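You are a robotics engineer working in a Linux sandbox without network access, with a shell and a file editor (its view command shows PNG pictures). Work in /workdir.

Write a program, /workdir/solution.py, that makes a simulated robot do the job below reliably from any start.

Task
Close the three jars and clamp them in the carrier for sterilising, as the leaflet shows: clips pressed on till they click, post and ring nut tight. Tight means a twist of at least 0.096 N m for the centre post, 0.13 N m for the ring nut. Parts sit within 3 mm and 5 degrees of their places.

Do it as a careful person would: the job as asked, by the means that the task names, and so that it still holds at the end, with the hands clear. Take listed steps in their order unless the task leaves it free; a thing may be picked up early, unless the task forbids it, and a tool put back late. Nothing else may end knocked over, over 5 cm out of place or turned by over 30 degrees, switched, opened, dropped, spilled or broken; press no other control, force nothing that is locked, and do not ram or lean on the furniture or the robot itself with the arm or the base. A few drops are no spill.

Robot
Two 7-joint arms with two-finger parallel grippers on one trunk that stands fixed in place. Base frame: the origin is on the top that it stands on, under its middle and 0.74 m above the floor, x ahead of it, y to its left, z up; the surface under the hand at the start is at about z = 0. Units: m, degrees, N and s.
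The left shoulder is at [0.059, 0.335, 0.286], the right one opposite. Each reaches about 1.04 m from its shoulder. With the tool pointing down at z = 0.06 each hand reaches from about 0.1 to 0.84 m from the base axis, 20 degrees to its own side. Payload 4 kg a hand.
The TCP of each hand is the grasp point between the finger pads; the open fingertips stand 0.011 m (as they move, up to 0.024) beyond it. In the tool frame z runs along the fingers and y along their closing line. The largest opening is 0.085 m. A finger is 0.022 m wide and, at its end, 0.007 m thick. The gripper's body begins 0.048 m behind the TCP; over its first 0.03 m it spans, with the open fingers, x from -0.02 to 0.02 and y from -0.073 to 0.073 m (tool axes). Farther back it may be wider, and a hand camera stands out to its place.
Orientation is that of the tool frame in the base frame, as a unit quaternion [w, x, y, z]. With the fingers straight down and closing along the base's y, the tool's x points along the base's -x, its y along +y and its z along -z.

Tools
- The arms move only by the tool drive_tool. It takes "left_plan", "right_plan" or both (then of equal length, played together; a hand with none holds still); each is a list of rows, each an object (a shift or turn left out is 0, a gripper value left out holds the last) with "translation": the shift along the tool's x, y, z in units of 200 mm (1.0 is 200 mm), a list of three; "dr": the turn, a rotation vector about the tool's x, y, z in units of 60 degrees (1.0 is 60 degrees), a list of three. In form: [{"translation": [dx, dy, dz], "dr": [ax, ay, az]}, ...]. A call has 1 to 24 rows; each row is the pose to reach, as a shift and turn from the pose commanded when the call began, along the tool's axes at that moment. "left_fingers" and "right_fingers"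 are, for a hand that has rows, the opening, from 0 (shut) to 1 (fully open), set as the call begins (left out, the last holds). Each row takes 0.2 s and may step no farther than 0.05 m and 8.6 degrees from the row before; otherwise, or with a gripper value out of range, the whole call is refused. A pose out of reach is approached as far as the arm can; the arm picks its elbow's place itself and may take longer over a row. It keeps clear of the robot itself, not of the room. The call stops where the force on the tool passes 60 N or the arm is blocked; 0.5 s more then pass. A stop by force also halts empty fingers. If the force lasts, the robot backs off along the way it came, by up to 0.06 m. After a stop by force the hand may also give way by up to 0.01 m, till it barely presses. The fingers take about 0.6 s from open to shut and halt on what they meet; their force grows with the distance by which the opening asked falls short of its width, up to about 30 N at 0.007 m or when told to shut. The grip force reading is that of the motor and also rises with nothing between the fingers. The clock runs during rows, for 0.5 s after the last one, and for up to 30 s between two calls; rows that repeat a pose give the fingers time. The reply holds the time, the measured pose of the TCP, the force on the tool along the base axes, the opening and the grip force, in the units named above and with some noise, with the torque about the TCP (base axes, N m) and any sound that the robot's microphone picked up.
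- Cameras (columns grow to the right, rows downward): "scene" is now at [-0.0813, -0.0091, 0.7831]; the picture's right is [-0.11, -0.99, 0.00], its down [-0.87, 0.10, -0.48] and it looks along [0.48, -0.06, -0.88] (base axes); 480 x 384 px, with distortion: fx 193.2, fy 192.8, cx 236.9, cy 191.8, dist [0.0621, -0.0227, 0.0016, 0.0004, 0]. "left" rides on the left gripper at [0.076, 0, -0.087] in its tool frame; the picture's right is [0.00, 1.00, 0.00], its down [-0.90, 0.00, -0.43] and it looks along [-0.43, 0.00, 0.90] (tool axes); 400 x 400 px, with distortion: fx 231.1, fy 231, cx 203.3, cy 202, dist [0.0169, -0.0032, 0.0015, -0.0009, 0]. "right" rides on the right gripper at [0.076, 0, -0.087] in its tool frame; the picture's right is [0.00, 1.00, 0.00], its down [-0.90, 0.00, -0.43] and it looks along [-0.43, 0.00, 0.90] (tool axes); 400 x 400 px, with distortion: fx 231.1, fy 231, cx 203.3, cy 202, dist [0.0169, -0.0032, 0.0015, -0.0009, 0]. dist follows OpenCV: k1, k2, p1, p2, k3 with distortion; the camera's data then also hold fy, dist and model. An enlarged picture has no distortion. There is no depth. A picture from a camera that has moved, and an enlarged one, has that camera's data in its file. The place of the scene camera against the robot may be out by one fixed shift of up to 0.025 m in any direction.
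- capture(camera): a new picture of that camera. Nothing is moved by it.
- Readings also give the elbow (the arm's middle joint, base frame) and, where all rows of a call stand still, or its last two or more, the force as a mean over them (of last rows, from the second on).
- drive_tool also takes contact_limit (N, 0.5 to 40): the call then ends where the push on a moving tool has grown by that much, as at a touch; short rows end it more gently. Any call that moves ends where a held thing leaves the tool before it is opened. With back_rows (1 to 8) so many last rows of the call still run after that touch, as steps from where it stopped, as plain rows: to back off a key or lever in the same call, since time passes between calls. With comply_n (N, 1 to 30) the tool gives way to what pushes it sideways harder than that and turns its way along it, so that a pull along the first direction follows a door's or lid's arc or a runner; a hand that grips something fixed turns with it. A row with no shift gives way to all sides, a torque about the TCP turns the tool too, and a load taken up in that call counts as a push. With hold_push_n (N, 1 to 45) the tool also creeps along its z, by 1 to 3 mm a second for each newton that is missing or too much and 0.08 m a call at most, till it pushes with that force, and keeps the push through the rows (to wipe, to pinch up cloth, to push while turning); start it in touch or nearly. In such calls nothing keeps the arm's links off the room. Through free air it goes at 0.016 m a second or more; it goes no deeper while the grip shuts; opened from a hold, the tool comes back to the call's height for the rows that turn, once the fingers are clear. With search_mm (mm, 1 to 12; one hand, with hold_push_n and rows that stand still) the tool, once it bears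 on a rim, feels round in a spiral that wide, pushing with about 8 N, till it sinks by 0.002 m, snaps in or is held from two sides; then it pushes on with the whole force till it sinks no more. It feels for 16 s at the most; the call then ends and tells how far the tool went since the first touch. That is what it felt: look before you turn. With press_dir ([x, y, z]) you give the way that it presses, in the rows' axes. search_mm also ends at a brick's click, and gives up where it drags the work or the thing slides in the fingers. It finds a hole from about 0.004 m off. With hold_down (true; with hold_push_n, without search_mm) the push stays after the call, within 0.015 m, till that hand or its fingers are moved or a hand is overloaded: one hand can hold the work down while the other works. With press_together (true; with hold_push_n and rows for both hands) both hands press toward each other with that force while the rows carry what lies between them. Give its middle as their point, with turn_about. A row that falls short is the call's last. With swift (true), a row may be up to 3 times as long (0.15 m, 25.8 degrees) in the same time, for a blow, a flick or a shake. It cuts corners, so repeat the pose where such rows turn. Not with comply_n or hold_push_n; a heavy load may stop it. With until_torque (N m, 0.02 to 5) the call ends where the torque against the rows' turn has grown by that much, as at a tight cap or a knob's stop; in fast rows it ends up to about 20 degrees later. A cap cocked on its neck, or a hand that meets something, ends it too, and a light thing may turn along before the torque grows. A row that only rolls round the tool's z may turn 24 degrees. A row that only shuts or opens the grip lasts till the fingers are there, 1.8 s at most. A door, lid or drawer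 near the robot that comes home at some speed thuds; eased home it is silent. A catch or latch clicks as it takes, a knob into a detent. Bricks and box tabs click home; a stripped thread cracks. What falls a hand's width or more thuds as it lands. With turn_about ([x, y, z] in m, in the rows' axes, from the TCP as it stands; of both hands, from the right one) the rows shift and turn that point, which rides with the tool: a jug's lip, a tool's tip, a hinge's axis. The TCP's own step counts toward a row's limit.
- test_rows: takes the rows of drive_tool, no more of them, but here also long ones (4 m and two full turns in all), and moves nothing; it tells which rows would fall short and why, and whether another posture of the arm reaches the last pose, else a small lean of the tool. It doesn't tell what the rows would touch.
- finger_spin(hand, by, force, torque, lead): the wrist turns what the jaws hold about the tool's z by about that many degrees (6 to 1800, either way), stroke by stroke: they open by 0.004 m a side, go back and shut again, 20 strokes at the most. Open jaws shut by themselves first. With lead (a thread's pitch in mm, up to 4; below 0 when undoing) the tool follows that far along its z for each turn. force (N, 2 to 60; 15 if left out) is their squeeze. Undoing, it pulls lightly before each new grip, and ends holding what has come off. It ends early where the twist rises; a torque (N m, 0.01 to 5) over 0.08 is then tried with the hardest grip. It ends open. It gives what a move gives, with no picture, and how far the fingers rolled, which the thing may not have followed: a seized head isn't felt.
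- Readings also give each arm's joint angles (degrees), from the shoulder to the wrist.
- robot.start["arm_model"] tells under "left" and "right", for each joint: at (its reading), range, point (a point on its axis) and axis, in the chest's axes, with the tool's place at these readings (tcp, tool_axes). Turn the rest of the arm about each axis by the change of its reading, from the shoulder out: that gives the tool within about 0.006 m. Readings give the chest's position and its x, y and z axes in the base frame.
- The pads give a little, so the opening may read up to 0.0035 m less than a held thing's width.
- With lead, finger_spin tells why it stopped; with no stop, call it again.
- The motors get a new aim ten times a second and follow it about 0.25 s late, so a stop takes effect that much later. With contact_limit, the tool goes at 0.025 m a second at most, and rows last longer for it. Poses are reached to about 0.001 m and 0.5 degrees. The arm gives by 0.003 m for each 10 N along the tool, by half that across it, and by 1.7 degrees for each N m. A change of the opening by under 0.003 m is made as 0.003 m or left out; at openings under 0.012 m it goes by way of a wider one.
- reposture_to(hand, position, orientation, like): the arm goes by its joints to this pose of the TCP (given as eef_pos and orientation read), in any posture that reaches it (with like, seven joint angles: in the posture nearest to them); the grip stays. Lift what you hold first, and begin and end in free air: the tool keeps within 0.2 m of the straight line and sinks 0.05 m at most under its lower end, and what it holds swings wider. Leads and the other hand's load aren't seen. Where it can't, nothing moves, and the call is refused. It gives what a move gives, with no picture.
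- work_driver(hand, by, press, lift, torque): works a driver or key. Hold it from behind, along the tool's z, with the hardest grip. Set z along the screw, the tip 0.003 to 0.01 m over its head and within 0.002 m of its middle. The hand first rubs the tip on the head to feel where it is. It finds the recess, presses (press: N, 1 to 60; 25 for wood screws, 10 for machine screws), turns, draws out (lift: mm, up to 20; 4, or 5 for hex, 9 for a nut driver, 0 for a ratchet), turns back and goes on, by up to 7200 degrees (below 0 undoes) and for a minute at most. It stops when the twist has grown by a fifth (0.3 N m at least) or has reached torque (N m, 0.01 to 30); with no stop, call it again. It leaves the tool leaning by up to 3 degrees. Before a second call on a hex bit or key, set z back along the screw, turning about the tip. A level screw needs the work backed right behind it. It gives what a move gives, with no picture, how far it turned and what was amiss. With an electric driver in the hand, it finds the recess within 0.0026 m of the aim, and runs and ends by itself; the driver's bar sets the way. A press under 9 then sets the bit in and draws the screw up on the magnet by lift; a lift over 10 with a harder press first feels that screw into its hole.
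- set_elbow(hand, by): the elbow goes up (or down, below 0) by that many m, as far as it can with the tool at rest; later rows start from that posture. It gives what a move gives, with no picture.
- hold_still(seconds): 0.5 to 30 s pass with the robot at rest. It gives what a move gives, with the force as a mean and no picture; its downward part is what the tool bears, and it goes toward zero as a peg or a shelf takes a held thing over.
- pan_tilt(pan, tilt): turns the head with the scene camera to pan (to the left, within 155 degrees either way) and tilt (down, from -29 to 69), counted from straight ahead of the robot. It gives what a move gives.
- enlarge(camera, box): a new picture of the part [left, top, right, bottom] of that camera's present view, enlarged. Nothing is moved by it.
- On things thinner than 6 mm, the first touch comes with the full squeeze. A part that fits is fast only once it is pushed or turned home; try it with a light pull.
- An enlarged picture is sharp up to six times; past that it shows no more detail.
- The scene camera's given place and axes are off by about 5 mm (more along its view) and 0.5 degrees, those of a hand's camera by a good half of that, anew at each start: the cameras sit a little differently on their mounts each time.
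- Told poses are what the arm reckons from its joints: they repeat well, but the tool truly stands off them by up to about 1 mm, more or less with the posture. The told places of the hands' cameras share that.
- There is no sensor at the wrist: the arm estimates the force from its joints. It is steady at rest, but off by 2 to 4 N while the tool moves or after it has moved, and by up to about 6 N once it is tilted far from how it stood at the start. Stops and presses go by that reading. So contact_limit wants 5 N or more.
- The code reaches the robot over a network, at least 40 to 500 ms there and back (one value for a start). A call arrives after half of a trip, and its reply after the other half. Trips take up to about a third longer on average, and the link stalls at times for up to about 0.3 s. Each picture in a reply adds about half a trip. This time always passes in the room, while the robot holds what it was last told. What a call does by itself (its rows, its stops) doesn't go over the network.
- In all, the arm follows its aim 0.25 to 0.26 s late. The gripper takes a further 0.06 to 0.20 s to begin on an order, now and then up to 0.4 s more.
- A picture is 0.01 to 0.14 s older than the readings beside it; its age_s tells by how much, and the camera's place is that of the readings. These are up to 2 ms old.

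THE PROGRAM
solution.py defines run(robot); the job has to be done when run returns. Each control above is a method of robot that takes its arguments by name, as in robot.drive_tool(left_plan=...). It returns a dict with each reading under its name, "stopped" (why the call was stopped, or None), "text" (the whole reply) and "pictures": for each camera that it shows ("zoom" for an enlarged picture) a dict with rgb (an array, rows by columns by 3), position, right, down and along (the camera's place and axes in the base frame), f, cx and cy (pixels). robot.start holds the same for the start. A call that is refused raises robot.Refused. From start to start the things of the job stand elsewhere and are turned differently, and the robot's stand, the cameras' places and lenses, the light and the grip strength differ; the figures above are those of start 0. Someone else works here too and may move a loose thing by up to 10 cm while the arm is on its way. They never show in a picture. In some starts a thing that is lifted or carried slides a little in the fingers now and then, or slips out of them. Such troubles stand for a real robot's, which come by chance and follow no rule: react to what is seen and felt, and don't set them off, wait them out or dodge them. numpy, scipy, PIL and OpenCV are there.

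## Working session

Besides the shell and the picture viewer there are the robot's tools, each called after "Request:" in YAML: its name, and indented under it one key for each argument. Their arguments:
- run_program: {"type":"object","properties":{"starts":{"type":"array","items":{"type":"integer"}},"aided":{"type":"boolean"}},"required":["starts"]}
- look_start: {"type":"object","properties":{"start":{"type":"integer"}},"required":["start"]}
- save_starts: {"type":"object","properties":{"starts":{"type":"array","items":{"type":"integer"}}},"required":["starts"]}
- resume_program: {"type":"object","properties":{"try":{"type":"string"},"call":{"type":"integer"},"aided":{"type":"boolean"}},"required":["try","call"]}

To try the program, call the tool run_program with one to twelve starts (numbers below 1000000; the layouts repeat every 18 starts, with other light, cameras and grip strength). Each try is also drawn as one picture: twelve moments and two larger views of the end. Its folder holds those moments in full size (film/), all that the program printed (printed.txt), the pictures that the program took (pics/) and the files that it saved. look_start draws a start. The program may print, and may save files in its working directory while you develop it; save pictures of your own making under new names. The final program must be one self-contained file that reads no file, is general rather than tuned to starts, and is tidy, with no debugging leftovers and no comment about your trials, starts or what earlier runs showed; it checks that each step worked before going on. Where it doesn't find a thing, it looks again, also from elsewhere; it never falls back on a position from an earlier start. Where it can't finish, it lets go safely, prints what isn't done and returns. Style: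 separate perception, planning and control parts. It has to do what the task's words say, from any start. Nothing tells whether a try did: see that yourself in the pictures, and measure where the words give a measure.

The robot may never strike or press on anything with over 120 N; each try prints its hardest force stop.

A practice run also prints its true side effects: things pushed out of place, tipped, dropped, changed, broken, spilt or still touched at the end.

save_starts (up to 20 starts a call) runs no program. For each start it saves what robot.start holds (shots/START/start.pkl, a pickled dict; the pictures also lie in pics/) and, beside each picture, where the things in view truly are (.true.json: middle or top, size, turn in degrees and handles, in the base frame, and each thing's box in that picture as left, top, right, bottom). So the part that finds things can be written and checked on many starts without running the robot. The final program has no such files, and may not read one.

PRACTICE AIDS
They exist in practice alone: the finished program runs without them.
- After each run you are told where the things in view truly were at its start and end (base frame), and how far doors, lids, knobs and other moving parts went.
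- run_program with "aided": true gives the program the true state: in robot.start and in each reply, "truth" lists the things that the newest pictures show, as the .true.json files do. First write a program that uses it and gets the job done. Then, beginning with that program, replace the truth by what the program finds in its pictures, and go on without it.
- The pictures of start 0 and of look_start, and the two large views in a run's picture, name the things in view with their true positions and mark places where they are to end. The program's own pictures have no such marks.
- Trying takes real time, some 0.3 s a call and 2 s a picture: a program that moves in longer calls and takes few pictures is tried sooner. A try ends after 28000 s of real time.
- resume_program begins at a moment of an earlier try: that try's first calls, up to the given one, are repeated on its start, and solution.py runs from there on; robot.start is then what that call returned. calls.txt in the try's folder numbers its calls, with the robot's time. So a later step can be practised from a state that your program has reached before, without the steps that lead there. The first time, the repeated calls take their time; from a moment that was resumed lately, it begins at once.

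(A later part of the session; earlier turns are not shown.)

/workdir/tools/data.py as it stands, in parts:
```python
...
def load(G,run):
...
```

```bash
cd /workdir && cat src/42_space.py; cat tools/st.py; cat /tmp/n9.py /tmp/s4.py
```

```text
# ======================================================================================
# Planning: free space and routes
# ======================================================================================

FULL_OPENING = 0.085
SIDE_WALL = -0.388


def fingertip(opening):
    """How far the fingertips stand beyond the TCP; they swing forward as they close."""
    link = 57.15 * MM
    sine = opening / (2 * link) - 0.094
    return 11 * MM + link * (np.sqrt(1 - sine ** 2) - 0.759)


def hand_solids(opening):
    """The gripper with its camera and wrist, in the tool frame."""
    half, tip = opening / 2 / MM, fingertip(opening) / MM
    solids = [block(*extents) for extents in (
        ((-25, 25), (-40, 40), (-48, -75)), ((-39, 39), (-42, 42), (-72, -300)), ((-60, 0), (-20, 20), (-80, -140)),
        ((50, 102), (-26, 26), (-76, -135)), ((0, 88), (-47, 47), (-130, -200)))]
    for side in (1, -1):
        solids += [block((-width, width), (side * inner, side * outer), zs) for width, inner, outer, zs in (
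            (11, half, half + 7.5, (tip, tip - 38)), (8, half, half + 14, (tip - 4, tip - 34)),
            (15, half + 1, half + 34, (tip - 31, tip - 48)), (20, half + 2, max(half + 34, 60), (tip - 44, -60)),
            (20, 0, max(half + 34, 69), (-48, -105)))]
        knuckle, root = np.array([[0, side * (half + 7.5), tip - 44.5], [0, side * 13.2, -77.5]]) * MM
        solids.append(block((-19.5, 19.5), (-6, 6), (-5, 57), frame(knuckle, Y, root - knuckle)))
    return solids


def towel_solid(board):
    return Box((-0.305, 0), (-0.415, -0.45), (0.42, 0.75), board)


def booth_solids(board):
    """The furniture round the work board, whose frame lies on the table under the board's middle."""
    leaflet = board @ shift(0.155, 0, 0) @ turn(Y, 36)
    return [Box((-0.21, 0.45), (SIDE_WALL, -0.42), (0, 1.0), board),
            Box((-0.21, -0.16), (-0.372, -0.425), (0, 1.0), board),  # its front post
            Box((-0.64, 0), (-0.405, -0.455), (0.705, 0.765), board),  # towel rail
            Box((-0.64, -0.58), (-0.41, -0.45), (0.71, 1.5), board),  # its stay
            Box((0.35, 0.45), (-0.44, 0.65), (0, 1.0), board),  # back wall
            Box((0.29, 0.45), (0.53, 0.66), (0, 1.0), board),  # its left post
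            Box((0.29, 0.45), (-0.36, -0.44), (0, 1.0), board),  # its right post
            Box((-0.30, 0.45), (-0.46, 0.65), (0.96, 1.1), board),  # roof
            Box((0, 0.2), (-0.39, 0.075), (0, 0.34), leaflet),
            Box((0.01, 0.26), (0.37, 0.62), (0, 0.08), board)]  # cloth


MAST = [Box((-0.15, 0.07), (-0.055, 0.055), (0, 0.06)), Box((-0.2, 0.04), (-0.04, 0.04), (0, 0.9)),
        Box((-0.28, -0.02), (-0.12, 0.12), (0.72, 1.0))]


class Load:
    """What a hand is like as it moves: its opening, and the part in it with its pose in the tool frame.

    origin is where the part was taken from; seen is the hold as the hand's camera makes it out, and with what clarity.
    """

    def __init__(self, opening, part=None, hold=None, origin=None):
        self.opening, self.part, self.hold, self.origin = opening, part, hold, origin
        self.seen, self.clarity = hold, 0.0
        self.solids = hand_solids(opening)
        self.corners = np.concatenate([solid.corners() for solid in self.solids])
        self.cargo = carry(hold, part.kind.outline) if part else np.zeros((0, 3))

    def slid(self, seen):
        """The load after its part has slid to where it is now seen."""
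        load = Load(self.opening, self.part, seen @ inverse(self.seen) @ self.hold, self.origin)
        load.seen, load.clarity = seen, self.clarity
        return load

    def lowest(self, tools):
        """The height of the lowest point of hand and cargo at each of a stack of tool poses."""
        return (tools[:, 2, :3] @ np.r_[self.corners, self.cargo].T).min(1) + tools[:, 2, 3]


@functools.cache
def empty_hand(opening):
    return Load(opening)


class Workspace:
    """Everything that an arm has to keep clear of."""

    LINK_BALLS = [(1, 3, share, 0.058) for share in (0.25, 0.45, 0.65, 0.85)] + [(1, 3, 1.0, 0.072)] \
        + [(3, 5, share, 0.052) for share in (0.25, 0.5, 0.75)] + [(3, 5, 1.0, 0.06), (5, 6, 0.5, 0.047), (5, 6, 1.0, 0.044)]
    HAND_BALLS = [(0, 0, -0.1, 0.055), (0, 0, -0.02, 0.055), (0, 0.04, -0.06, 0.04), (0, -0.04, -0.06, 0.04),
                  (0.08, 0, -0.11, 0.055)]

    def __init__(self, arms, board):
        self.arms, self.parts = arms, []
        self.columns = [Cylinder(radius, heights, pose=shift(arm.kinematics.shoulder))
                        for arm in arms for radius, heights in ((49, (-300, -70)), (66, (-70, 55)))]
        self.furnish(board)

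    def furnish(self, board):
        self.board, self.towel = board, towel_solid(board)
        self.furniture = MAST + booth_solids(board)
        self.ground = [Box((-1.2, 1.2), (-1.4, 1.4), (-1, 0)), Box(*BOARD.extents, board)]

    def in_booth(self, points):
        """Whether points lie ahead of the trunk and on this side of the wall."""
        return (points[..., 0] > 0.09) & (carry(inverse(self.board), points)[..., 1] > SIDE_WALL)

    def settled(self, kind, pose):
        """A measured pose, made level and set on the ground where it is nearly so."""
        middle, axis = carry(pose, kind.middle), max(pose[:3, :3].T, key=lambda axis: abs(axis[2]))
        axis = axis * np.sign(axis[2])
        if 0.01 < angle_between(axis, Z) < 2 and (kind.period or abs(pose[2, 2]) > 0.9):
            pose = turned_about(pose, middle, np.cross(axis, Z), angle_between(axis, Z))
        height = nearest(self.ground, carry(pose, kind.surface)).min()
        if kind is SEAL and height > STICK_HEIGHT / 2:
            height -= STICK_HEIGHT
        return shift(0, 0, -height) @ pose if abs(height) < 3 * MM else pose

    def solids(self, without=()):
        return [solid for part in self.standing(without) for solid in part.placed(part.kind.solids)]

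    def landing(self, kind, pose):
        """Where a part would land that fell straight down from a pose."""
        solids = self.ground + self.solids()
        while (room := nearest(solids, carry(pose, kind.outline)).min()) > 1 * MM:
            pose = shift(0, 0, -room) @ pose
        return pose

    def furniture_room(self, points, radii=0.0):
        """The clearance from the furniture. The towel yields, so brushing it counts as tight but not as blocked."""
        towel = self.towel.distance(points) - radii
        towel = np.where(towel < 0.01, 0.005 + 0.005 * np.exp(np.minimum(towel - 0.01, 0) / 0.02), towel)
        return np.minimum(nearest(self.furniture, points) - radii, towel)

    def balls(self, arm, postures):
        """The tool's poses, and spheres that cover the arm's links and then its hand."""
        tool, points, _ = arm.kinematics.forward(postures)
        links = [points[:, a] + share * (points[:, b] - points[:, a]) for a, b, share, _ in self.LINK_BALLS]
        hand = np.array(self.HAND_BALLS)
        centres = np.concatenate([np.stack(links, 1), carry(tool, hand[:, :3])], 1)
        return tool, centres, np.r_[[ball[3] for ball in self.LINK_BALLS], hand[:, 3]]

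    def arm_room(self, arm, postures):
        """The clearance of the arm's links from the furniture and the parts, and of all of it from the robot.

        A resting arm sets out only after the other has gone to rest, so that is where it has to expect it.
        """
        _, centres, radii = self.balls(arm, postures)
        count = len(self.LINK_BALLS)
        solids = self.ground + [part.bounds() for part in self.standing()]
        room = np.min([(nearest(solids, centres[:, :count]) - radii[:count]).min(1),
                       self.furniture_room(centres[:, :count], radii[:count]).min(1),
                       (nearest(self.columns, centres[:, 7:]) - radii[7:]).min(1)], axis=0)
        for other in self.arms:
            if other is not arm:
                posture = other.rest_posture if arm.resting else other.posture
                spacing = norm(centres[:, :, None] - self.balls(other, posture[None])[1][0])
                room = np.minimum(room, (spacing - radii - radii[:, None]).min((1, 2)) - 0.02)
        own = norm(centres[:, count:, None] - centres[:, None, :4]) - radii[:4] - radii[count:, None]
        return np.minimum(room, own.min((1, 2)))

    def clutter(self):
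        """The height to which loose parts may reach. They can be anywhere, so the hands cross the table above it."""
        fitted = [part.kind for part in self.parts if part.fitted or part.held]
        return BOARD_TOP + max([kind.extents[2, 1] for kind in STOCK if fitted.count(kind) < STOCK[kind]], default=0)

    def standing(self, without=()):
        return [part for part in self.parts if not (part.held or part.lost or part in without)]

    def loose(self, *kinds):
        return [part for part in self.standing() if part.kind in kinds and not part.fitted]

    def hand_room(self, tools, load, without=()):
        """The clearance of the hand alone at each of a stack of tool poses; the ground and what is fitted need less."""
        corners = carry(tools, load.corners)
        room = np.minimum(self.furniture_room(corners) - 2 * MM, nearest(self.ground, corners) + 2 * MM).min(1)
        for part in self.standing(without):
            kind, local = part.kind, inverse(tools) @ part.pose
            near = np.flatnonzero(nearest(load.solids, carry(local, kind.middle)) < kind.radius + 0.03)
            for points in (kind.outline, kind.surface):
                if len(near):
                    distance = nearest(load.solids, carry(local[near], points)).min(1)
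                    room[near] = np.minimum(room[near], distance + 1.5 * MM * part.fitted)
                    near = near[(distance > 0) & (distance < 0.01 + 0.12 * kind.radius)]
        return np.minimum(room, 0.03)

    def cargo_room(self, tools, load):
        if not load.part:
            return np.full(len(tools), np.inf)
        points = carry(tools, load.cargo)
        return np.minimum(nearest(self.ground + self.solids(), points), self.furniture_room(points)).min(1)

    def room(self, arm, postures, load, floor=-1.0):
        tools = arm.kinematics.forward(postures)[0]
        return np.min([self.arm_room(arm, postures), self.hand_room(tools, load), self.cargo_room(tools, load),
                       load.lowest(tools) - floor], axis=0)


def keeps_clear(room, margin):
    """Whether a way keeps a margin. It may begin or end with less, if it gets no worse than there."""
    if room.min() >= margin:
        return True
    tight = np.flatnonzero(room < margin)
    lead = tight[tight == np.arange(len(tight))]
    tail = tight[tight == len(room) - len(tight) + np.arange(len(tight))]
    return (len(np.union1d(lead, tail)) == len(tight)
            and all(room[run].min() > min(room[end], room[-1]) - 2 * MM for run, end in ((lead, 0), (tail, -1)) if len(run)))


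def easiest(stances, start):
    """The least cost of getting from a posture into one of some stances, and that stance."""
    postures, costs = stances
    costs = costs + np.abs(postures - start).max(1)
    return (costs.min(), postures[costs.argmin()]) if len(costs) else (np.inf, None)


class Router:
    """Finds ways for one arm. A route is a list of ("rows", poses) and ("joints", posture)."""

    MARGIN = 0.012
    SWING_MARGIN = 0.018
    WEIGHTS = np.array([1, 1, 0.8, 0.8, 0.4, 0.4, 0.1])
    SLACK = 7
    LIFTS = np.array([0, 0.03, 0.06, 0.1, 0.14, 0.2])

    def __init__(self, arm, space):
        self.arm, self.space, self.kinematics = arm, space, arm.kinematics
        self.random, self.refused = np.random.default_rng(0), []

    def able_for(self, postures, legs):
        """The cost of starting the short straight legs of a job from each posture; infinite if it fails."""
        if not len(postures):
            return np.zeros(0)
        trace, able = self.kinematics.follow(postures, polyline([legs[0], *legs], step=0.03))
        room = self.space.arm_room(self.arm, trace.reshape(-1, 7)).reshape(trace.shape[:2]).min(1)
        slack = self.kinematics.slack(trace).min(1)
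        cost = 3 * np.maximum(0, 25 - slack) + 3000 * np.maximum(0, 0.035 - room) + 100 * (postures[:, 5] < -10)
        return np.where(able & (slack > self.SLACK) & (room > 0.005), cost, np.inf)

    def stances(self, pose):
        """A few postures that reach a pose with some room to spare, and what each of them costs."""
        postures = self.kinematics.postures(pose, swivel_step=18)
        if not len(postures):
            return postures, np.zeros(0)
        slack, room = self.kinematics.slack(postures), self.space.arm_room(self.arm, postures)
        costs = 3 * np.maximum(0, 25 - slack) + 3000 * np.maximum(0, 0.035 - room) + 100 * (postures[:, 5] < -10)
        good = (slack > self.SLACK + 1) & (room > 0.006)
        return postures[good], costs[good]

    @staticmethod
    def raised(pose, height):
        return shift(0, 0, max(0, height - pose[2, 3])) @ pose

    def straight(self, start, path, load):
        """The posture in which a path of poses ends, or None if it is not free."""
        trace, able = self.kinematics.follow(start[None], path)
        trace = np.r_[start[None], trace[0]]
        slack = self.kinematics.slack(trace)
        if not able[0] or slack.min() < min(self.SLACK, slack[0] - 0.5):
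            return None
        share = np.array([0, 1 / 3, 2 / 3])[:, None]
        fine = np.r_[(trace[:-1, None] + share * np.diff(trace, axis=0)[:, None]).reshape(-1, 7), trace[-1:]]
        return trace[-1] if keeps_clear(self.space.room(self.arm, fine, load), self.MARGIN) else None

    def sure_rows(self, path):
        """How many rows of a path the arm may take at once: near things, a straight shoulder or wrist makes it wayward."""
        start = self.arm.posture[None]
        trace = np.r_[start, self.kinematics.follow(start, path)[0][0]]
        room = self.space.arm_room(self.arm, trace)
        if room.min() < min(3 * MM, room[0] - 3 * MM):
            return 0
        return 4 if room.min() < 0.07 and np.abs(trace[:, [1, 5]]).min() < 18 else 24

    def by_rows(self, legs, load):
        here, goal = self.arm.aim, legs[0]
        lowest = min(here[2, 3], goal[2, 3])
        if norm(here[:2, 3] - goal[:2, 3]) > 0.05:
            across = line(here, goal)
            lowest = max(lowest, self.space.clutter() + self.MARGIN + (across[:, 2, 3] - load.lowest(across)).max())
        options = []
        for extra, height in itertools.product((0, -1, 1), lowest + self.LIFTS):
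            top, over = self.raised(here, height), self.raised(goal, height)
            rise = line(here, top) if height > here[2, 3] else []
            fall = line(over, goal) if height > goal[2, 3] else []
            options.append(np.array([*rise, *line(top, over, extra_turns=extra), *fall]))
        for path in sorted(options, key=lambda path: len(path) + 100 * path[:, 2, 3].max()):
            end = self.straight(self.arm.posture, path, load) if len(path) < 70 else None
            if end is not None and self.able_for(end[None], legs)[0] < 110:
                return [("rows", path)]
        return None

    def swing_room(self, a, b, load):
        """Postures on the way of a joint move, and the clearance in each."""
        postures = np.linspace(a, b, int(np.abs(b - a).max() / 3) + 2)
        room = self.space.room(self.arm, postures, load, self.space.clutter())
        for posture in self.refused:
            room[np.abs(postures - posture).max(1) < 10] = 0
        return postures, room

    def swing_is_free(self, a, b, load):
        return keeps_clear(self.swing_room(a, b, load)[1], self.SWING_MARGIN)

    def swings(self, start, goal, load, patience):
        """Postures that lead from start to goal by free joint moves (two random trees that meet)."""
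        if self.swing_is_free(start, goal, load):
            return [goal]
        trees = [[[start]], [[goal]]]
        for attempt in range(patience):
            aim = start + self.random.uniform() * (goal - start) + self.random.normal(0, min(30 + attempt, 80), 7)
            aim = np.clip(aim, self.kinematics.low + 10, self.kinematics.high - 10)
            ends = []
            for tree in trees[::1 if attempt % 2 else -1]:
                way = min(tree, key=lambda way: norm((way[-1] - aim) * self.WEIGHTS))
                reached = self.free_stretch(way[-1], aim, load)
                if reached is None:
                    break
                tree.append(way + [reached])
                ends.append(aim := reached)
            if len(ends) == 2 and np.allclose(*ends):
                return self.shortened(trees[0][-1] + trees[1][-1][-2::-1], load)
        return None

    def free_stretch(self, a, b, load):
        """The farthest posture on the way from a to b that a free joint move reaches, if it is worth the move."""
        postures, room = self.swing_room(a, b, load)
        tight = np.flatnonzero(room < min(room[0] - 0.5 * MM, self.SWING_MARGIN))
        good = np.flatnonzero(room[:tight[0] if len(tight) else None] > self.SWING_MARGIN + 2 * MM)
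        return postures[good[-1]] if len(good) and good[-1] > 2 else None

    def shortened(self, postures, load):
        for _ in range(8 * len(postures)):
            first, last = np.sort(self.random.uniform(0, len(postures) - 1, 2))
            i, j = int(first), int(last)
            a = postures[i] + (first - i) * (postures[i + 1] - postures[i])
            b = postures[j] + (last - j) * (postures[j + 1] - postures[j])
            if j - i > 1 and self.swing_room(a, b, load)[1].min() > self.SWING_MARGIN:
                postures = postures[:i + 1] + [a, b] + postures[j + 1:]
        kept = [0]
        while kept[-1] < len(postures) - 1:
            kept.append(next((j for j in range(len(postures) - 1, kept[-1] + 1, -1)
                              if self.swing_is_free(postures[kept[-1]], postures[j], load)), kept[-1] + 1))
        return [postures[index] for index in kept[1:]]

    def by_joints(self, legs, load, patience=40):
        start, route = self.arm.posture, []
        if self.arm.aim[2, 3] < 0.23:
            path = line(self.arm.aim, self.raised(self.arm.aim, 0.25))
            end = self.straight(start, path, load)
            if end is not None:
                start, route = end, [("rows", path)]
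        for lift in (0.25, 0.0):
            above = self.raised(legs[0], lift)
            descent = line(above, legs[0])
            postures = self.kinematics.postures(above)
            cost = self.able_for(postures, [above, *legs]) + np.abs(postures - start).max(1)
            for index in np.argsort(cost)[:4]:
                if np.isfinite(cost[index]) and self.straight(postures[index], descent, load) is not None:
                    swings = self.swings(start, postures[index], load, patience)
                    if swings:
                        return route + [("joints", posture) for posture in swings] + [("rows", descent)]
        return None

    def route(self, legs, load, patience=40):
        """A way to the first of some poses, arriving in a posture that can go on through the others."""
        return self.by_rows(legs, load) or self.by_joints(legs, load, patience)


"""A planning scene from a state that a development run saved."""
from pc2 import *
import glob
KK={k.name:k for k in (BOARD,STICKS,CARRIER,POST,JAR,SEAL,LID,CLIP,HOLDER,NUT)}
def scene(run,n,call=None):
    S=pickle.load(open(f'/workdir/runs/{run}/state{n}.pkl','rb')); m=mock.Mock(int(run.split('start')[1]),G); crew=Crew(Link(m),S['board']); sp=crew.space
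    for name,pose,*flags in S['parts']:
        p=Part(KK[name],pose); p.held,p.lost,p.fitted=flags; sp.parts.append(p)
    seats=assembly(sp.parts[0])
    for seat,i in zip(seats,S['seats']): seat.part=None if i is None else sp.parts[i]
    if call:
        f=open(f'/workdir/runs/{run}/moves.pkl','rb')
        while True:
            c,name,k,b,a=pickle.load(f)
            if c>=call: break
        for h in m.k: m.q[h]=np.array(a[h+'_joint angles']); m.aim[h]=m.k[h].forward(m.q[h][None])[0][0]
        crew.arms[0].link.call('hold_still',seconds=0.5)
        for arm,s in zip(crew.arms,S['arms']): arm.aim=arm.tool; arm.rest_posture=s['rest']; arm.resting=s['resting']
    else:
        for arm in sorted(crew.arms,key=lambda a:a.side): crew.send_to_rest(arm)
    return crew,sp,Planner(sp),seats
def say(mv): return f'{mv.arm.side} {mv.part.kind.name} {pp(mv.part.pose)} w{mv.grip.width*1e3:.0f}/{gap(mv.grip.pose,mv.grip.approach)[1]:.0f} pitch {pitch(mv.part.pose@mv.grip.approach):.0f}->{pitch(mv.goals[0]@mv.grip.pose):.0f} {"SEAT" if mv.seats else "DOWN"} {[pp(g) for g in mv.goals[:3]]} cost {mv.cost:.0f}'
import sys; sys.path.insert(0,'/workdir/tools')
from st import *
crew,sp,pl,seats=scene('022_start9',62,60)
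mv=pl.next_move(seats[-1],crew.arms_for); print(say(mv))
arm=mv.arm; part=mv.part; tool=part.pose@mv.grip.approach
arm.set_opening(mv.grip.opening); arm.go(*mv.way); arm.move(tool); part.held=True
arm.load=Load(mv.grip.width,part,inverse(mv.grip.pose)); arm.move(lifted(tool,0.025)); print(arm.posture, pp(inverse(arm.load.hold)))
for dz in (0,0.0017):
  hold=shift(0,0,0)@inverse(mv.grip.pose)@shift(0,0,0); hold=inverse(tool)@lifted(tool@hold,-dz); arm.load=Load(mv.grip.width,part,hold)
  for goal in mv.goals:
    t=goal@inverse(hold); legs=[lifted(t,0.02),t,backed_off(t)]
    P=arm.kinematics.postures(legs[0]); c=arm.router.able_for(P,legs)
    print(pp(goal),'az %.0f'%bearing(-t[:3,2]),'able',np.isfinite(c).sum(),'min %.0f'%c.min(),'hand room',sp.hand_room(np.array([lifted(t,h) for h in(0,0.02,0.05,0.1,0.15)]),arm.load)*1e3,'route',bool(arm.router.route(legs,arm.load)))
import sys; sys.path.insert(0,'/workdir/tools')
from st import *
crew,sp,pl,seats=scene('021_start4',781)
seat=[s for s in seats if not s.part][0]; part=sp.loose(SEAL)[0]; print(pp(part.pose),pp(seat.poses()[0]))
for i,g in enumerate(GRIPS[SEAL]):
    t=part.pose@g.pose; e=seat.poses()[0]@g.pose
    print(i,'pick',limit(sp,part,g,t),[arm_limit(sp,a,t) for a in crew.arms],'take',[pl.can_take(a,part,g,pl.way_to(part,g)) for a in crew.arms],'| place',limit(sp,part,g,e),[arm_limit(sp,a,e) for a in crew.arms])
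print(say(pl.next_move(seat,crew.arms_for)))
```

```bash
cd /workdir && cat dev/dbg.py dev/all.py; cat tools/ed.py; cat tools/plancheck.py; grep -n "identify" tools/*.py
```

```text
import sys, resource, pickle, time, json, os, base64, traceback, glob
from PIL import Image, ImageDraw
np.set_printoptions(precision=1,suppress=True,linewidth=200)
KINDS={k.name:k for k in (BOARD,STICKS,CARRIER,POST,JAR,SEAL,LID,CLIP,HOLDER,NUT)}
class D:
    t0=time.time(); setbacks=0; n=0; t=0.0; truth=[]; lines=[]; fits=[]; job=None; pics=0; things={}
def log(*a,loud=False):
    s=f'[{D.n}|{D.t:.0f}s] '+' '.join(str(x) for x in a)
    with open('log.txt','a') as f: f.write(s+'\n')
    if loud: print(s)
def pp(pose):
    return '(%.1f,%.1f,%.1f|y%.1f t%.1f)'%(*(pose[:3,3]*1e3),bearing(pose[:3,0]),angle_between(pose[:3,2],Z))
def true_near(kind,point):
    c=[t for t in D.truth if t['name'].split()[-1]==kind.name or (kind is CARRIER and 'base' in t['name'])]
    if not c: return ''
    t=min(c,key=lambda t:norm(np.array(t['centre'])-point))
    return 'TRUE(%.0f,%.0f,%.0f|y%.0f t%.0f z%.0f-%.0f)'%(*(np.array(t['centre'])*1e3),t.get('yaw',0),t.get('tilt',0),*(np.array(t['foot_top_z'])*1e3))
_call=Link.call
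def call(self,name,**k):
    D.n+=1; self.before=self.readings
    try: r=_call(self,name,**k)
    except Setback as e: log('!! REFUSED',str(e)[:140],loud=True); raise
    D.t=r.get('time_s',D.t)
    if name in('drive_tool','reposture_to'):
        with open('moves.pkl','ab') as f: pickle.dump((D.n,name,k,{a:b for a,b in self.before.items() if 'joint' in a or 'eef' in a or 'orient' in a},{a:b for a,b in r.items() if 'joint' in a or 'eef' in a or 'orient' in a or a=='stopped'}),f)
    if D.t>globals().get('SIM_LIMIT',3200) or time.time()-D.t0>60*globals().get('REAL_LIMIT',110): raise Enough('out of time')
    if r.get('truth'): D.truth=r['truth']
    D.camera=k.get('camera')
    extra=[l for l in r['text'].split('\n') if l and not l.startswith(('left_','right_','chest','head','time_s')) and 'joints allow' not in l]
    side='left' if 'left_plan' in k else 'right' if 'right_plan' in k else k.get('hand')
    if side:
        opts={a.replace(side+'_',''):round(b,3) for a,b in k.items() if not a.endswith('plan') and a not in('position','orientation','like','hand')}
        log('    .',name[:5],side[0],len(k.get(side+'_plan',())),opts or '',np.array(r[side+'_eef_pos'])*1e3,'F',r[side+'_wrist_force'],'Mz',r[side+'_moment'][2],'o',r[side+'_opening'],'g',r[side+'_gripper_force'],[e[:110] for e in extra] or '')
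        if r.get('stopped') and not({'contact_limit','until_torque','torque','search_mm'}&set(k)): log('!!',name,r['stopped'][:100],loud=True); log('   posture',r[side+'_joint angles'])
    return r
Link.call=call
_pinit=Picture.__init__
def pinit(self,data,camera,tool=np.eye(4),hand=()):
    _pinit(self,data,camera,tool,hand); self.n=D.n
    os.makedirs('p',exist_ok=True)
    pickle.dump(dict(data={k:(np.asarray(v) if k=='rgb' else v) for k,v in data.items()},side=D.camera,tool=tool,mount=camera.mount,error=camera.error,cast=camera.cast,hand=[(s.half,s.pose) for s in hand],truth=D.truth),open(f'p/{D.n}.pkl','wb'))
Picture.__init__=pinit
def overlay(fit,tag,k=2):
    ims=[]
    for t in fit.traces:
        miss,w=t.match(fit.pose,0.0004)
        im=(255*(t.picture.rgb/255)**(1/1.3)).astype(np.uint8); im=cv2.resize(im,None,fx=k,fy=k,interpolation=cv2.INTER_CUBIC)
        for p,ww in zip(t.pixels,w):
            cv2.circle(im,tuple(int(round(v*16)) for v in (p+0.5)*k-0.5),int(16*1.0),(0,255,255) if ww>0.35 else (255,0,255),-1,cv2.LINE_AA,4)
        ims.append(im[:800,:800])
    if ims:
        os.makedirs('o',exist_ok=True); h=min(i.shape[0] for i in ims)
        Image.fromarray(np.concatenate([i[:h] for i in ims],1)).save(f'o/{D.n:04d}_{tag}.jpg',quality=88)
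def state(job):
    parts=job.crew.space.parts
    return dict(n=D.n,board=job.crew.space.board,parts=[(p.kind.name,p.pose,p.held,p.lost,p.fitted) for p in parts],
        seats=[parts.index(s.part) if s.part in parts else None for s in job.seats],model=job.link.robot.start['arm_model'],
        arms=[dict(aim=a.aim,error=a.camera.error,mount=a.camera.mount,cast=a.camera.cast,rest=a.rest_posture,resting=a.resting,opening=a.load.opening,hold=a.load.hold,part=parts.index(a.load.part) if a.load.part else None) for a in job.crew.arms])
_fit=Lookout.fit
def fit(self,part,pictures,ties,guess=None,**o):
    f=_fit(self,part,pictures,ties,guess,**o); tag=('held_' if part.held else '')+part.kind.name
    log('  fit',tag,'%.2f/%d c%.2f'%(f.score,f.support,clarity(f)),pp(f.pose),'d',(carry(f.pose,part.kind.middle)-carry(f.guess,part.kind.middle))*1e3,'%.1f'%gap(f.pose,f.guess)[1],true_near(part.kind,part.middle()))
    overlay(f,tag+str(len(glob.glob(f'o/{D.n:04d}_*')))); pickle.dump(dict(kind=part.kind.name,guess=f.guess,pose=f.pose,ties=ties,pics=[p.n for p in pictures],held=part.held,parts=[(p.kind.name,p.pose,p.held,p.lost,p.fitted) for p in self.space.parts if p is not part]),open(f'p/fit{D.n}_{tag}.pkl','wb'))
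    return f
Lookout.fit=fit
_identify=best_fit
def best_fit(kind,point,pictures,*a,**k):
    f=_identify(kind,point,pictures,*a,**k); ok=clarity(f)
    log('  identify',kind.name,'%.2f'%f.score,'c%.2f'%ok,pp(f.pose),'mid',carry(f.pose,kind.middle)*1e3,true_near(kind,point),[p.n for p in pictures]); overlay(f,'id_'+kind.name,1)
    return f
def traced(cls,name,say,loud=False):
    inner=getattr(cls,name)
    def outer(self,*a,**k):
        c=time.process_time()
        try: r=inner(self,*a,**k)
        except Setback as e:
            log(name,'SETBACK',e); raise
        log(name,say(self,r,*a),'cpu %.1f'%(time.process_time()-c),loud=loud); return r
    setattr(cls,name,outer)
def say_move(m): return f'{m.arm.side} {m.part.kind.name} {pp(m.part.pose)} w{m.grip.width*1e3:.0f}/{gap(m.grip.pose,m.grip.approach)[1]:.0f} pitch {pitch(m.part.pose@m.grip.approach):.0f}->{pitch(m.goals[0]@m.grip.pose):.0f} {"SEAT" if m.seats else "DOWN"} {pp(m.goals[0])} cost {m.cost:.0f}'
traced(Planner,'next_move',lambda s,r,*a:say_move(r))
traced(Lookout,'calibrate',lambda s,r,arm:f'{arm.side} {arm.camera.error[:3,3]*1e3} {turn_vector(np.eye(4),arm.camera.error).round(2).tolist()} carrier {pp(s.carrier.pose)}')
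traced(Lookout,'survey',lambda s,r:f'board {pp(s.space.board)} missing {[k.name for k in STOCK if s.missing(k)]}',loud=True)
traced(Handler,'lower',lambda s,r,*a:'%.1f mm above'%(r*1e3))
traced(Handler,'pick',lambda s,r,*a:'')
traced(Lookout,'follow_leads',lambda s,r,scan,places:f'{len(places)} places missing {[k.name for k in STOCK if s.missing(k)]}')
traced(Lookout,'inspect',lambda s,r,kind,place:f'{kind.name} {place*1e3} missing {s.missing(kind)}')
traced(Lookout,'find_carrier',lambda s,r,*a:pp(s.carrier.pose))
_tighten=Fitter.tighten
def tighten(stroke,expected):
    L=[]
    def s2(): L.append(stroke()); return L[-1]
    r=_tighten(s2,expected); log('tighten %.0f'%expected,' '.join('%.0f%s'%(a,'!'*b) for a,b in L),r[1],loud=True); return r
Fitter.tighten=staticmethod(tighten)
_seat=Lookout.check_seat
def check_seat(self,arm,part): log('check_seat'); return _seat(self,arm,part)
Lookout.check_seat=check_seat
_let=Handler.let_go
def let_go(arm,opening):
    part=arm.load.part; _let(arm,opening)
    if part and part.kind in(POST,LID,CLIP,NUT) and part.pose[2,3]>0.02: D.job.lookout.fit(part,[arm.shoot(part.middle(),part.kind.radius+0.01)],leeway(4,6))
Handler.let_go=staticmethod(let_go)
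_jinit=Job.__init__
def jinit(self,robot): _jinit(self,robot); D.job=self
Job.__init__=jinit
traced(Handler,'line_up',lambda s,r,*a:pp(r))
def say_hold(s,r,arm,*a):
    l=arm.load; return 'hold %s seen %s'%(pp(l.hold),pp(l.seen))
traced(Lookout,'measure_hold',say_hold)
_follow=Lookout.follow_hold
def follow(self,arm):
    l=arm.load; _follow(self,arm)
    if arm.load is not l: log('SLID',l.part.kind.name,(carry(arm.load.hold,l.part.kind.middle)-carry(l.hold,l.part.kind.middle))*1e3,turn_vector(l.hold,arm.load.hold),loud=True)
Lookout.follow_hold=follow
traced(Arm,'view',lambda s,r,*a:s.side)
class Enough(Exception): pass
_clear=Handler.clear_hand
def clear(self,arm):
    if not sys.exc_info()[0]: return _clear(self,arm)
    D.setbacks+=1; log('CLEAR HAND',traceback.format_exc().strip().split('\n')[-1][:130])
    if D.setbacks>globals().get('LIMIT',9): raise Enough()
    return _clear(self,arm)
Handler.clear_hand=clear
_fill=Job.fill
def fill(self,seat):
    r=_fill(self,seat); self.link.call('hold_still',seconds=0.5)
    pickle.dump(state(self),open(f'state{D.n}.pkl','wb')); log('DONE',seat.kind.name,seat.part and pp(seat.part.pose),seat.part and true_near(seat.kind,seat.part.middle())); return r
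Job.fill=fill
def restore(robot,blob,fresh=False):
    S=pickle.loads(base64.b64decode(blob)); D.n=3 if fresh else S['n']+3
    start=robot.start; start['arm_model']=S['model']; start.setdefault('pictures',{})
    for side in('left','right'): start['pictures'][side]=robot.capture(camera=side)['pictures'][side]
    r=robot.hold_still(seconds=0.5); start.update({k:v for k,v in r.items() if k!='pictures'})
    global find_board
    find_board=lambda link:S['board']
    job=Job(robot); space=job.crew.space; space.parts=[]
    for name,pose,*flags in S['parts']:
        p=job.lookout.carrier if name=='carrier' else Part(KINDS[name],pose)
        p.pose=pose; p.held,p.lost,p.fitted=flags; space.parts.append(p)
    for seat,i in zip(job.seats,S['seats']): seat.part=None if i is None else space.parts[i]
    for a,s in zip(job.crew.arms,S['arms']):
        a.aim,a.camera.error,a.camera.mount,a.resting=s['aim'],s['error'],s['mount'],s['resting']
        a.camera.cast,a.rest_posture=s['cast'],s['rest']
        if fresh: a.aim,a.resting,a.rest_posture=a.tool,False,a.posture; continue
        a.load=Load(s['opening'],None if s['part'] is None else space.parts[s['part']],s['hold'])
    return job
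def checkpoint(job):
    job.link.call('hold_still',seconds=0.5); pickle.dump(state(job),open(f'state{D.n}.pkl','wb')); log('CHECKPOINT')
def begin(robot):
    if 'BLOB' in globals(): return restore(robot,BLOB)
    job=Job(robot); job.lookout.survey(); checkpoint(job); return job
def run(robot):
    t0=time.time()
    try:
        job=begin(robot)
        for seat in job.seats:
            if not seat.part: job.fill(seat)
        job.wind_up()
    except Exception: log(traceback.format_exc()[-500:],loud=True)
    log('END real %.0f min cpu %.0f min rss %.0f MB'%((time.time()-t0)/60,time.process_time()/60,resource.getrusage(resource.RUSAGE_SELF).ru_maxrss/1024),loud=True)
def sub(p,*pairs):
    s=open(p).read()
    for a,b in zip(pairs[::2],pairs[1::2]):
        assert a in s,(p,a); s=s.replace(a,b)
    open(p,'w').write(s)
def between(p,a,b,new):
    s=open(p).read(); i=s.index(a); j=s.index(b,i+1) if b else len(s); open(p,'w').write(s[:i]+new+s[j:])
"""Plans the moves for the parts as the pictures of run 013 show them, with a kinematic mock."""
import sys,time,pickle,os; sys.path.insert(0,'/workdir/tools')
from data import *
import mock
G=source('89'); globals().update({k:v for k,v in G.items() if not k.startswith('__')})
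K={k.name:k for k in (POST,JAR,SEAL,LID,CLIP,HOLDER,NUT)}
HOOK=None
def parts_of(run):
    f=run+'/poses.pkl'
    if not os.path.exists(f):
        J=calibrated(G,run); out=[]
        for (tag,c),es in groups(J).items():
            fit=identify(K[tag],np.r_[c[:2],0.012 if tag=='seal' else 0.007],[e['pic'] for e in es])
            if clarity(fit)>PROOF: out.append((tag,fit.pose))
        pickle.dump((J['board'],out),open(f,'wb'))
    return pickle.load(open(f,'rb'))
def pp(pose): return '(%.0f,%.0f,%.0f|y%.0f t%.0f)'%(*(pose[:3,3]*1e3),bearing(pose[:3,0]),angle_between(pose[:3,2],Z))
def simulate(start,board,poses,verbose=False):
    m=mock.Mock(start,G); crew=Crew(Link(m),board); sp=crew.space
    carrier=Part(CARRIER,board@CARRIER_ON_BOARD); carrier.fitted=True
    sp.parts=[carrier]+[Part(K[n],p) for n,p in poses]+[Part(STICKS,p) for n,p in poses if n=='seal']
    pl=Planner(sp)
    for seat in assembly(carrier):
        for _ in range(4):
            t=time.time(); t0=m.t; s=''
            try:
                mv=pl.next_move(seat,crew.arms_for); t1=time.time(); arm=crew.call_on(mv.arm); part=mv.part; tool=part.pose@mv.grip.approach
                s=f'{arm.side[0]} {part.kind.name} {pp(inverse(board)@part.pose)} w{mv.grip.width*1e3:.0f}/{gap(mv.grip.pose,mv.grip.approach)[1]:.0f} room {pl.grip_room(part,mv.grip,tool)*1e3:.1f} pitch {pitch(tool):.0f}->{pitch(mv.goals[0]@mv.grip.pose):.0f} {"SEAT" if mv.seats else "DOWN"} {pp(inverse(board)@mv.goals[0])} cost {mv.cost:.0f}'
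                arm.set_opening(mv.grip.opening); legs=mv.way; arm.go(*legs); arm.move(backed_off(tool)); arm.move(tool); part.held=True; arm.load=Load(mv.grip.width,part,inverse(mv.grip.pose)); arm.move(lifted(tool,0.025))
                for i,goal in enumerate(mv.goals[:5]):
                    tool=goal@mv.grip.pose; h=seat.rise+0.016 if mv.seats else 0.02; way=(way_in(part.kind,goal) if mv.seats else [goal])@mv.grip.pose
                    try: arm.go(lifted(tool,h),*way,backed_off(way[-1])); break
                    except Unreachable: s+=' (retry)'
                else: raise Setback('no way with load '+s)
                arm.move(tool); part.held=False; arm.set_opening(mv.grip.opening); arm.move(backed_off(tool))
                part.pose=goal if mv.seats else come_to_rest(part.kind,goal)
                if verbose or not mv.seats or 'retry' in s or m.t-t0>25: print('  ',s,'cpu %.1f+%.1f sim %.0f'%(t1-t,time.time()-t1,m.t-t0))
            except Setback as e:
                print('   FAIL',seat.kind.name,e,s); 
                if HOOK: HOOK(locals())
                seat.part=Part(seat.kind,seat.poses()[0]); break
            if mv.seats: part.fitted,seat.part=True,part; break
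    print(start,'sim %.0f'%m.t)
if __name__=='__main__':
    for run in RUNS:
        s=int(run.split('start')[1])
        if len(sys.argv)>1 and str(s) not in sys.argv[1:]: continue
        board,poses=parts_of(run); simulate(s%18,board,poses,len(sys.argv)==2)
tools/idents.py:1:"""The identify calls of development runs: (run, kind, pose, pictures, true?)"""
tools/idents.py:6:        m=re.search(r'identify (\w+) (\S+) (\S+) \((\S+?),(\S+?),(\S+?)\|.*mid \[(.*?)\] TRUE\((\S+?),(\S+?),(\S+?)\|.*\) \[(.*)\]',l)
tools/idents.py:16:            fit=identify(kind,np.r_[mid[:2],0.012 if kind is SEAL else 0.008],[pic(run,n) for n in ns]); out.append((kind.name,fit.pose,tr,ns))
tools/plancheck.py:13:            fit=identify(K[tag],np.r_[c[:2],0.012 if tag=='seal' else 0.007],[e['pic'] for e in es])
```

```bash
cd /workdir && for r in 021_start11 021_start14 021_start9 021_start4 022_start11 022_start14 022_start9 022_start4; do echo $r; grep -E "\] (lower|line_up|DONE)" runs/$r/log.txt | awk '/line_up/{s=""} /lower/{s=s" "$3} /DONE/{printf "%s:%s | ", $3, s} END{print ""}'; done; grep -n "def roll_room" -A8 src/40_kin.py; python - <<'E'
import pickle
s=pickle.load(open('/workdir/shots/0/start.pkl','rb'))
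print([j['range'] for j in s['arm_model']['left']['joints']] if 'joints' in s['arm_model']['left'] else s['arm_model']['left'])
E
```

```text
021_start11
post: 5.5 | jar: 1.0 | jar: 0.9 | jar: 0.8 | seal: | seal: | seal: | lid: -1.5 | lid: -1.5 | lid: -1.5 | clip: -0.7 | clip: -0.4 | clip: 1.3 | holder: 1.1 | nut: 8.6 | 
021_start14
post: 13.5 13.2 4.3 | jar: 1.1 | jar: 0.9 | jar: 0.8 | seal: | seal: | seal: | lid: -1.3 | lid: -2.6 | lid: -3.0 | clip: -2.4 | clip: -1.4 | clip: -1.9 | holder: -1.2 | 
021_start9
post: 5.8 | jar: -0.2 | jar: 0.3 | jar: 0.2 | seal: | seal: | seal: | lid: 1.5 1.5 | lid: 2.0 2.0 | lid: 4.8 1.4 | clip: 1.4 | clip: 1.1 | clip: 20.9 0.5 | holder: 0.7 | 
021_start4
post: 5.3 | jar: 1.5 | jar: 1.4 | jar: 0.5 | seal: | seal: | 
022_start11
post: 5.6 | holder: -0.3 | nut: 7.6 | 
022_start14
post: 5.2 | holder: -0.7 | nut: 9.4 | 
022_start9
post: 5.8 | holder: -0.9 | 
022_start4

68:    def roll_room(self, posture, way):
69-        """How far the last joint can still turn the tool about its z, one way (1) or the other (-1)."""
70-        return self.high[6] - posture[6] if way * self.axes[6] @ self.tool[:3, 2] > 0 else posture[6] - self.low[6]
71-
72-    def within_reach(self, poses):
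73-        """Whether the elbow can bend and stretch far enough for each of a stack of poses."""
74-        upper, fore, hand = self.lengths
75-        span = norm(poses[:, :3, 3] - hand * poses[:, :3, 2] - self.shoulder)
76-        bend = np.degrees(np.arccos(np.clip((span ** 2 - upper ** 2 - fore ** 2) / (2 * upper * fore), -1, 1)))
{'at': [-8.98, 20.87, -49.32, 84.72, 15.86, 81.61, 139.18], 'range': [[-175.0, 175.0], [-126.0, 126.0], [-175.0, 175.0], [2.0, 145.0], [-175.0, 175.0], [-117.0, 117.0], [-175.0, 175.0]], 'point': [[0.06, 0.33, -0.1283], [0.0592, 0.3353, 0.0], [0.1322, 0.3533, 0.1966], [0.2024, 0.3602, 0.3949], [0.3548, 0.2207, 0.3664], [0.434, 0.1521, 0.351], [0.434, 0.1519, 0.1835]], 'axis': [[0.0, 0.0, -1.0], [-0.156, 0.9878, 0.0], [0.3518, 0.0556, 0.9344], [0.5982, 0.7544, -0.2701], [0.7493, -0.6461, -0.1452], [0.6531, 0.7573, 0.0003], [0.0008, -0.0003, -1.0]], 'slides': [False, False, False, False, False, False, False], 'tcp': [0.4341, 0.1519, 0.0415], 'tool_axes': [[-1.0, -0.0008, -0.0008], [-0.0008, 1.0, -0.0003], [0.0008, -0.0003, -1.0]]}
```

```bash
cd /workdir && cat tools/rl.py | head -60; grep -E "\] (post|fast|slow|spin|at|last|ladder)" runs/022_start14/log.txt | cut -c1-170 | head -20
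```

```text
"""Loads pictures, fits and states that a development run saved."""
import sys,pickle,glob,time,json; sys.path.insert(0,'/workdir/tools')
from data import source
G=source('89'); globals().update({k:v for k,v in G.items() if not k.startswith('__')})
from PIL import Image
import viz
np.set_printoptions(precision=1,suppress=True,linewidth=200)
K={k.name:k for k in (BOARD,STICKS,CARRIER,POST,JAR,SEAL,LID,CLIP,HOLDER,NUT)}
def rd(run): return run if run.startswith('/') else '/workdir/runs/'+run
def pp(pose): return '(%.1f,%.1f,%.1f|y%.1f t%.1f)'%(*(pose[:3,3]*1e3),bearing(pose[:3,0]),angle_between(pose[:3,2],Z))
def pic(run,n,error=None):
    d=pickle.load(open(f'{rd(run)}/p/{n}.pkl','rb')); cam=Camera(d['data']); cam.mount=d['mount']; cam.error=d['error'] if error is None else error[d['side']]
    cam.cast=d.get('cast',cam.cast); hand=[]
    for half,pose in d['hand']:
        b=Box((0,1),(0,1),(0,1)); b.half,b.pose=half,pose; hand.append(b)
    p=Picture(d['data'],cam,d['tool'] if 'tool' in d else frame(d['data']['position'],d['data']['down'],d['data']['along'])@inverse(cam.mount),hand); p.n=n; p.truth=d['truth']; return p
def numbers(run): return sorted(int(f.split('/')[-1][:-4]) for f in glob.glob(rd(run)+'/p/[0-9]*.pkl'))
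def errors(run):
    out={}
    for n in numbers(run)[:70]:
        d=pickle.load(open(f'{rd(run)}/p/{n}.pkl','rb')); out[d['side']]=d['error']
    return out
def parts_from(rows):
    out=[]
    for name,pose,*flags in rows:
        p=Part(K[name],pose); p.held,p.lost,p.fitted=flags; out.append(p)
    return out
def states(run): return sorted(glob.glob(rd(run)+'/state*.pkl'),key=lambda f:int(f.split('state')[-1][:-4]))
def sheet(ims,out='/workdir/v/a.png',cols=4,size=400):
    ims=[(i if isinstance(i,Image.Image) else Image.open(i) if isinstance(i,str) else Image.fromarray((255*(i.rgb/255)**(1/1.3)).astype(np.uint8))).convert('RGB') for i in ims]
    ims=[i.resize((int(size*i.width/i.height),size),Image.LANCZOS) for i in ims]; w=max(i.width for i in ims)
    M=Image.new('RGB',(w*min(cols,len(ims)),size*((len(ims)+cols-1)//cols)))
    for k,i in enumerate(ims): M.paste(i,(k%cols*w,k//cols*size))
    M.save(out)
[123|338s] post 0.3 {'holder': (90.0, 278, -130, 18), 'post': (-53.0, 401, -56, 87), 'nut': (22.0, 351, -316, 20), 'base': (-90.0, 401, -56, 25)}
[290|747s] fast 170 170 170 170 170 170 170 170 170 170 169 130 2000 {'holder': (150.0, 408, -45, 131), 'post': (-53.0, 402, -57, 88), 'nut': (160.0, 402, -56, 167), 'bas
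[297|763s] slow 0.25 48 False 0.04+-0.00 {'holder': (150.0, 409, -44, 131), 'post': (-53.0, 402, -56, 88), 'nut': (112.0, 403, -55, 167), 'base': (-90.0, 402, -57, 25)}
[304|778s] slow 0.25 48 False -0.10+-0.01 {'holder': (150.0, 409, -43, 131), 'post': (-54.0, 402, -55, 88), 'nut': (64.0, 403, -54, 167), 'base': (-90.0, 402, -56, 25)}
[312|800s] slow 0.25 48 False -0.02+-0.01 {'holder': (150.0, 408, -45, 131), 'post': (-54.0, 402, -56, 87), 'nut': (16.0, 402, -56, 166), 'base': (-90.0, 402, -56, 25)}
[319|814s] slow 0.25 42 True -0.21+-0.02 {'holder': (150.0, 408, -45, 131), 'post': (-53.0, 402, -56, 87), 'nut': (-25.0, 402, -56, 166), 'base': (-90.0, 402, -56, 25)}
[326|823s] slow 0.25 1 True -0.20+-0.01 {'holder': (150.0, 408, -45, 131), 'post': (-53.0, 402, -56, 87), 'nut': (-26.0, 402, -56, 166), 'base': (-90.0, 402, -56, 25)}
[333|832s] slow 0.25 1 True -0.27+-0.00 {'holder': (150.0, 408, -45, 131), 'post': (-53.0, 402, -56, 87), 'nut': (-27.0, 402, -56, 166), 'base': (-90.0, 402, -56, 25)}
[340|842s] slow 0.25 1 True -0.20+-0.01 {'holder': (150.0, 408, -45, 131), 'post': (-54.0, 402, -56, 87), 'nut': (-28.0, 402, -56, 166), 'base': (-90.0, 402, -56, 25)}
[347|851s] slow 0.35 1 True -0.10+-0.01 {'holder': (150.0, 408, -45, 131), 'post': (-54.0, 402, -56, 87), 'nut': (-29.0, 402, -56, 166), 'base': (-90.0, 402, -56, 25)}
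[354|860s] slow 0.35 1 True 0.05+-0.00 {'holder': (150.0, 408, -45, 131), 'post': (-54.0, 402, -56, 87), 'nut': (-30.0, 402, -56, 166), 'base': (-90.0, 402, -56, 25)}
[361|869s] slow 0.5 2 True 0.18+-0.01 {'holder': (150.0, 408, -45, 131), 'post': (-54.0, 402, -56, 87), 'nut': (-31.0, 402, -56, 166), 'base': (-90.0, 402, -56, 25)}
[368|879s] slow 0.5 3 True 0.30+-0.00 {'holder': (149.0, 408, -45, 131), 'post': (-54.0, 402, -56, 87), 'nut': (-33.0, 402, -56, 166), 'base': (-90.0, 402, -56, 25)}
```

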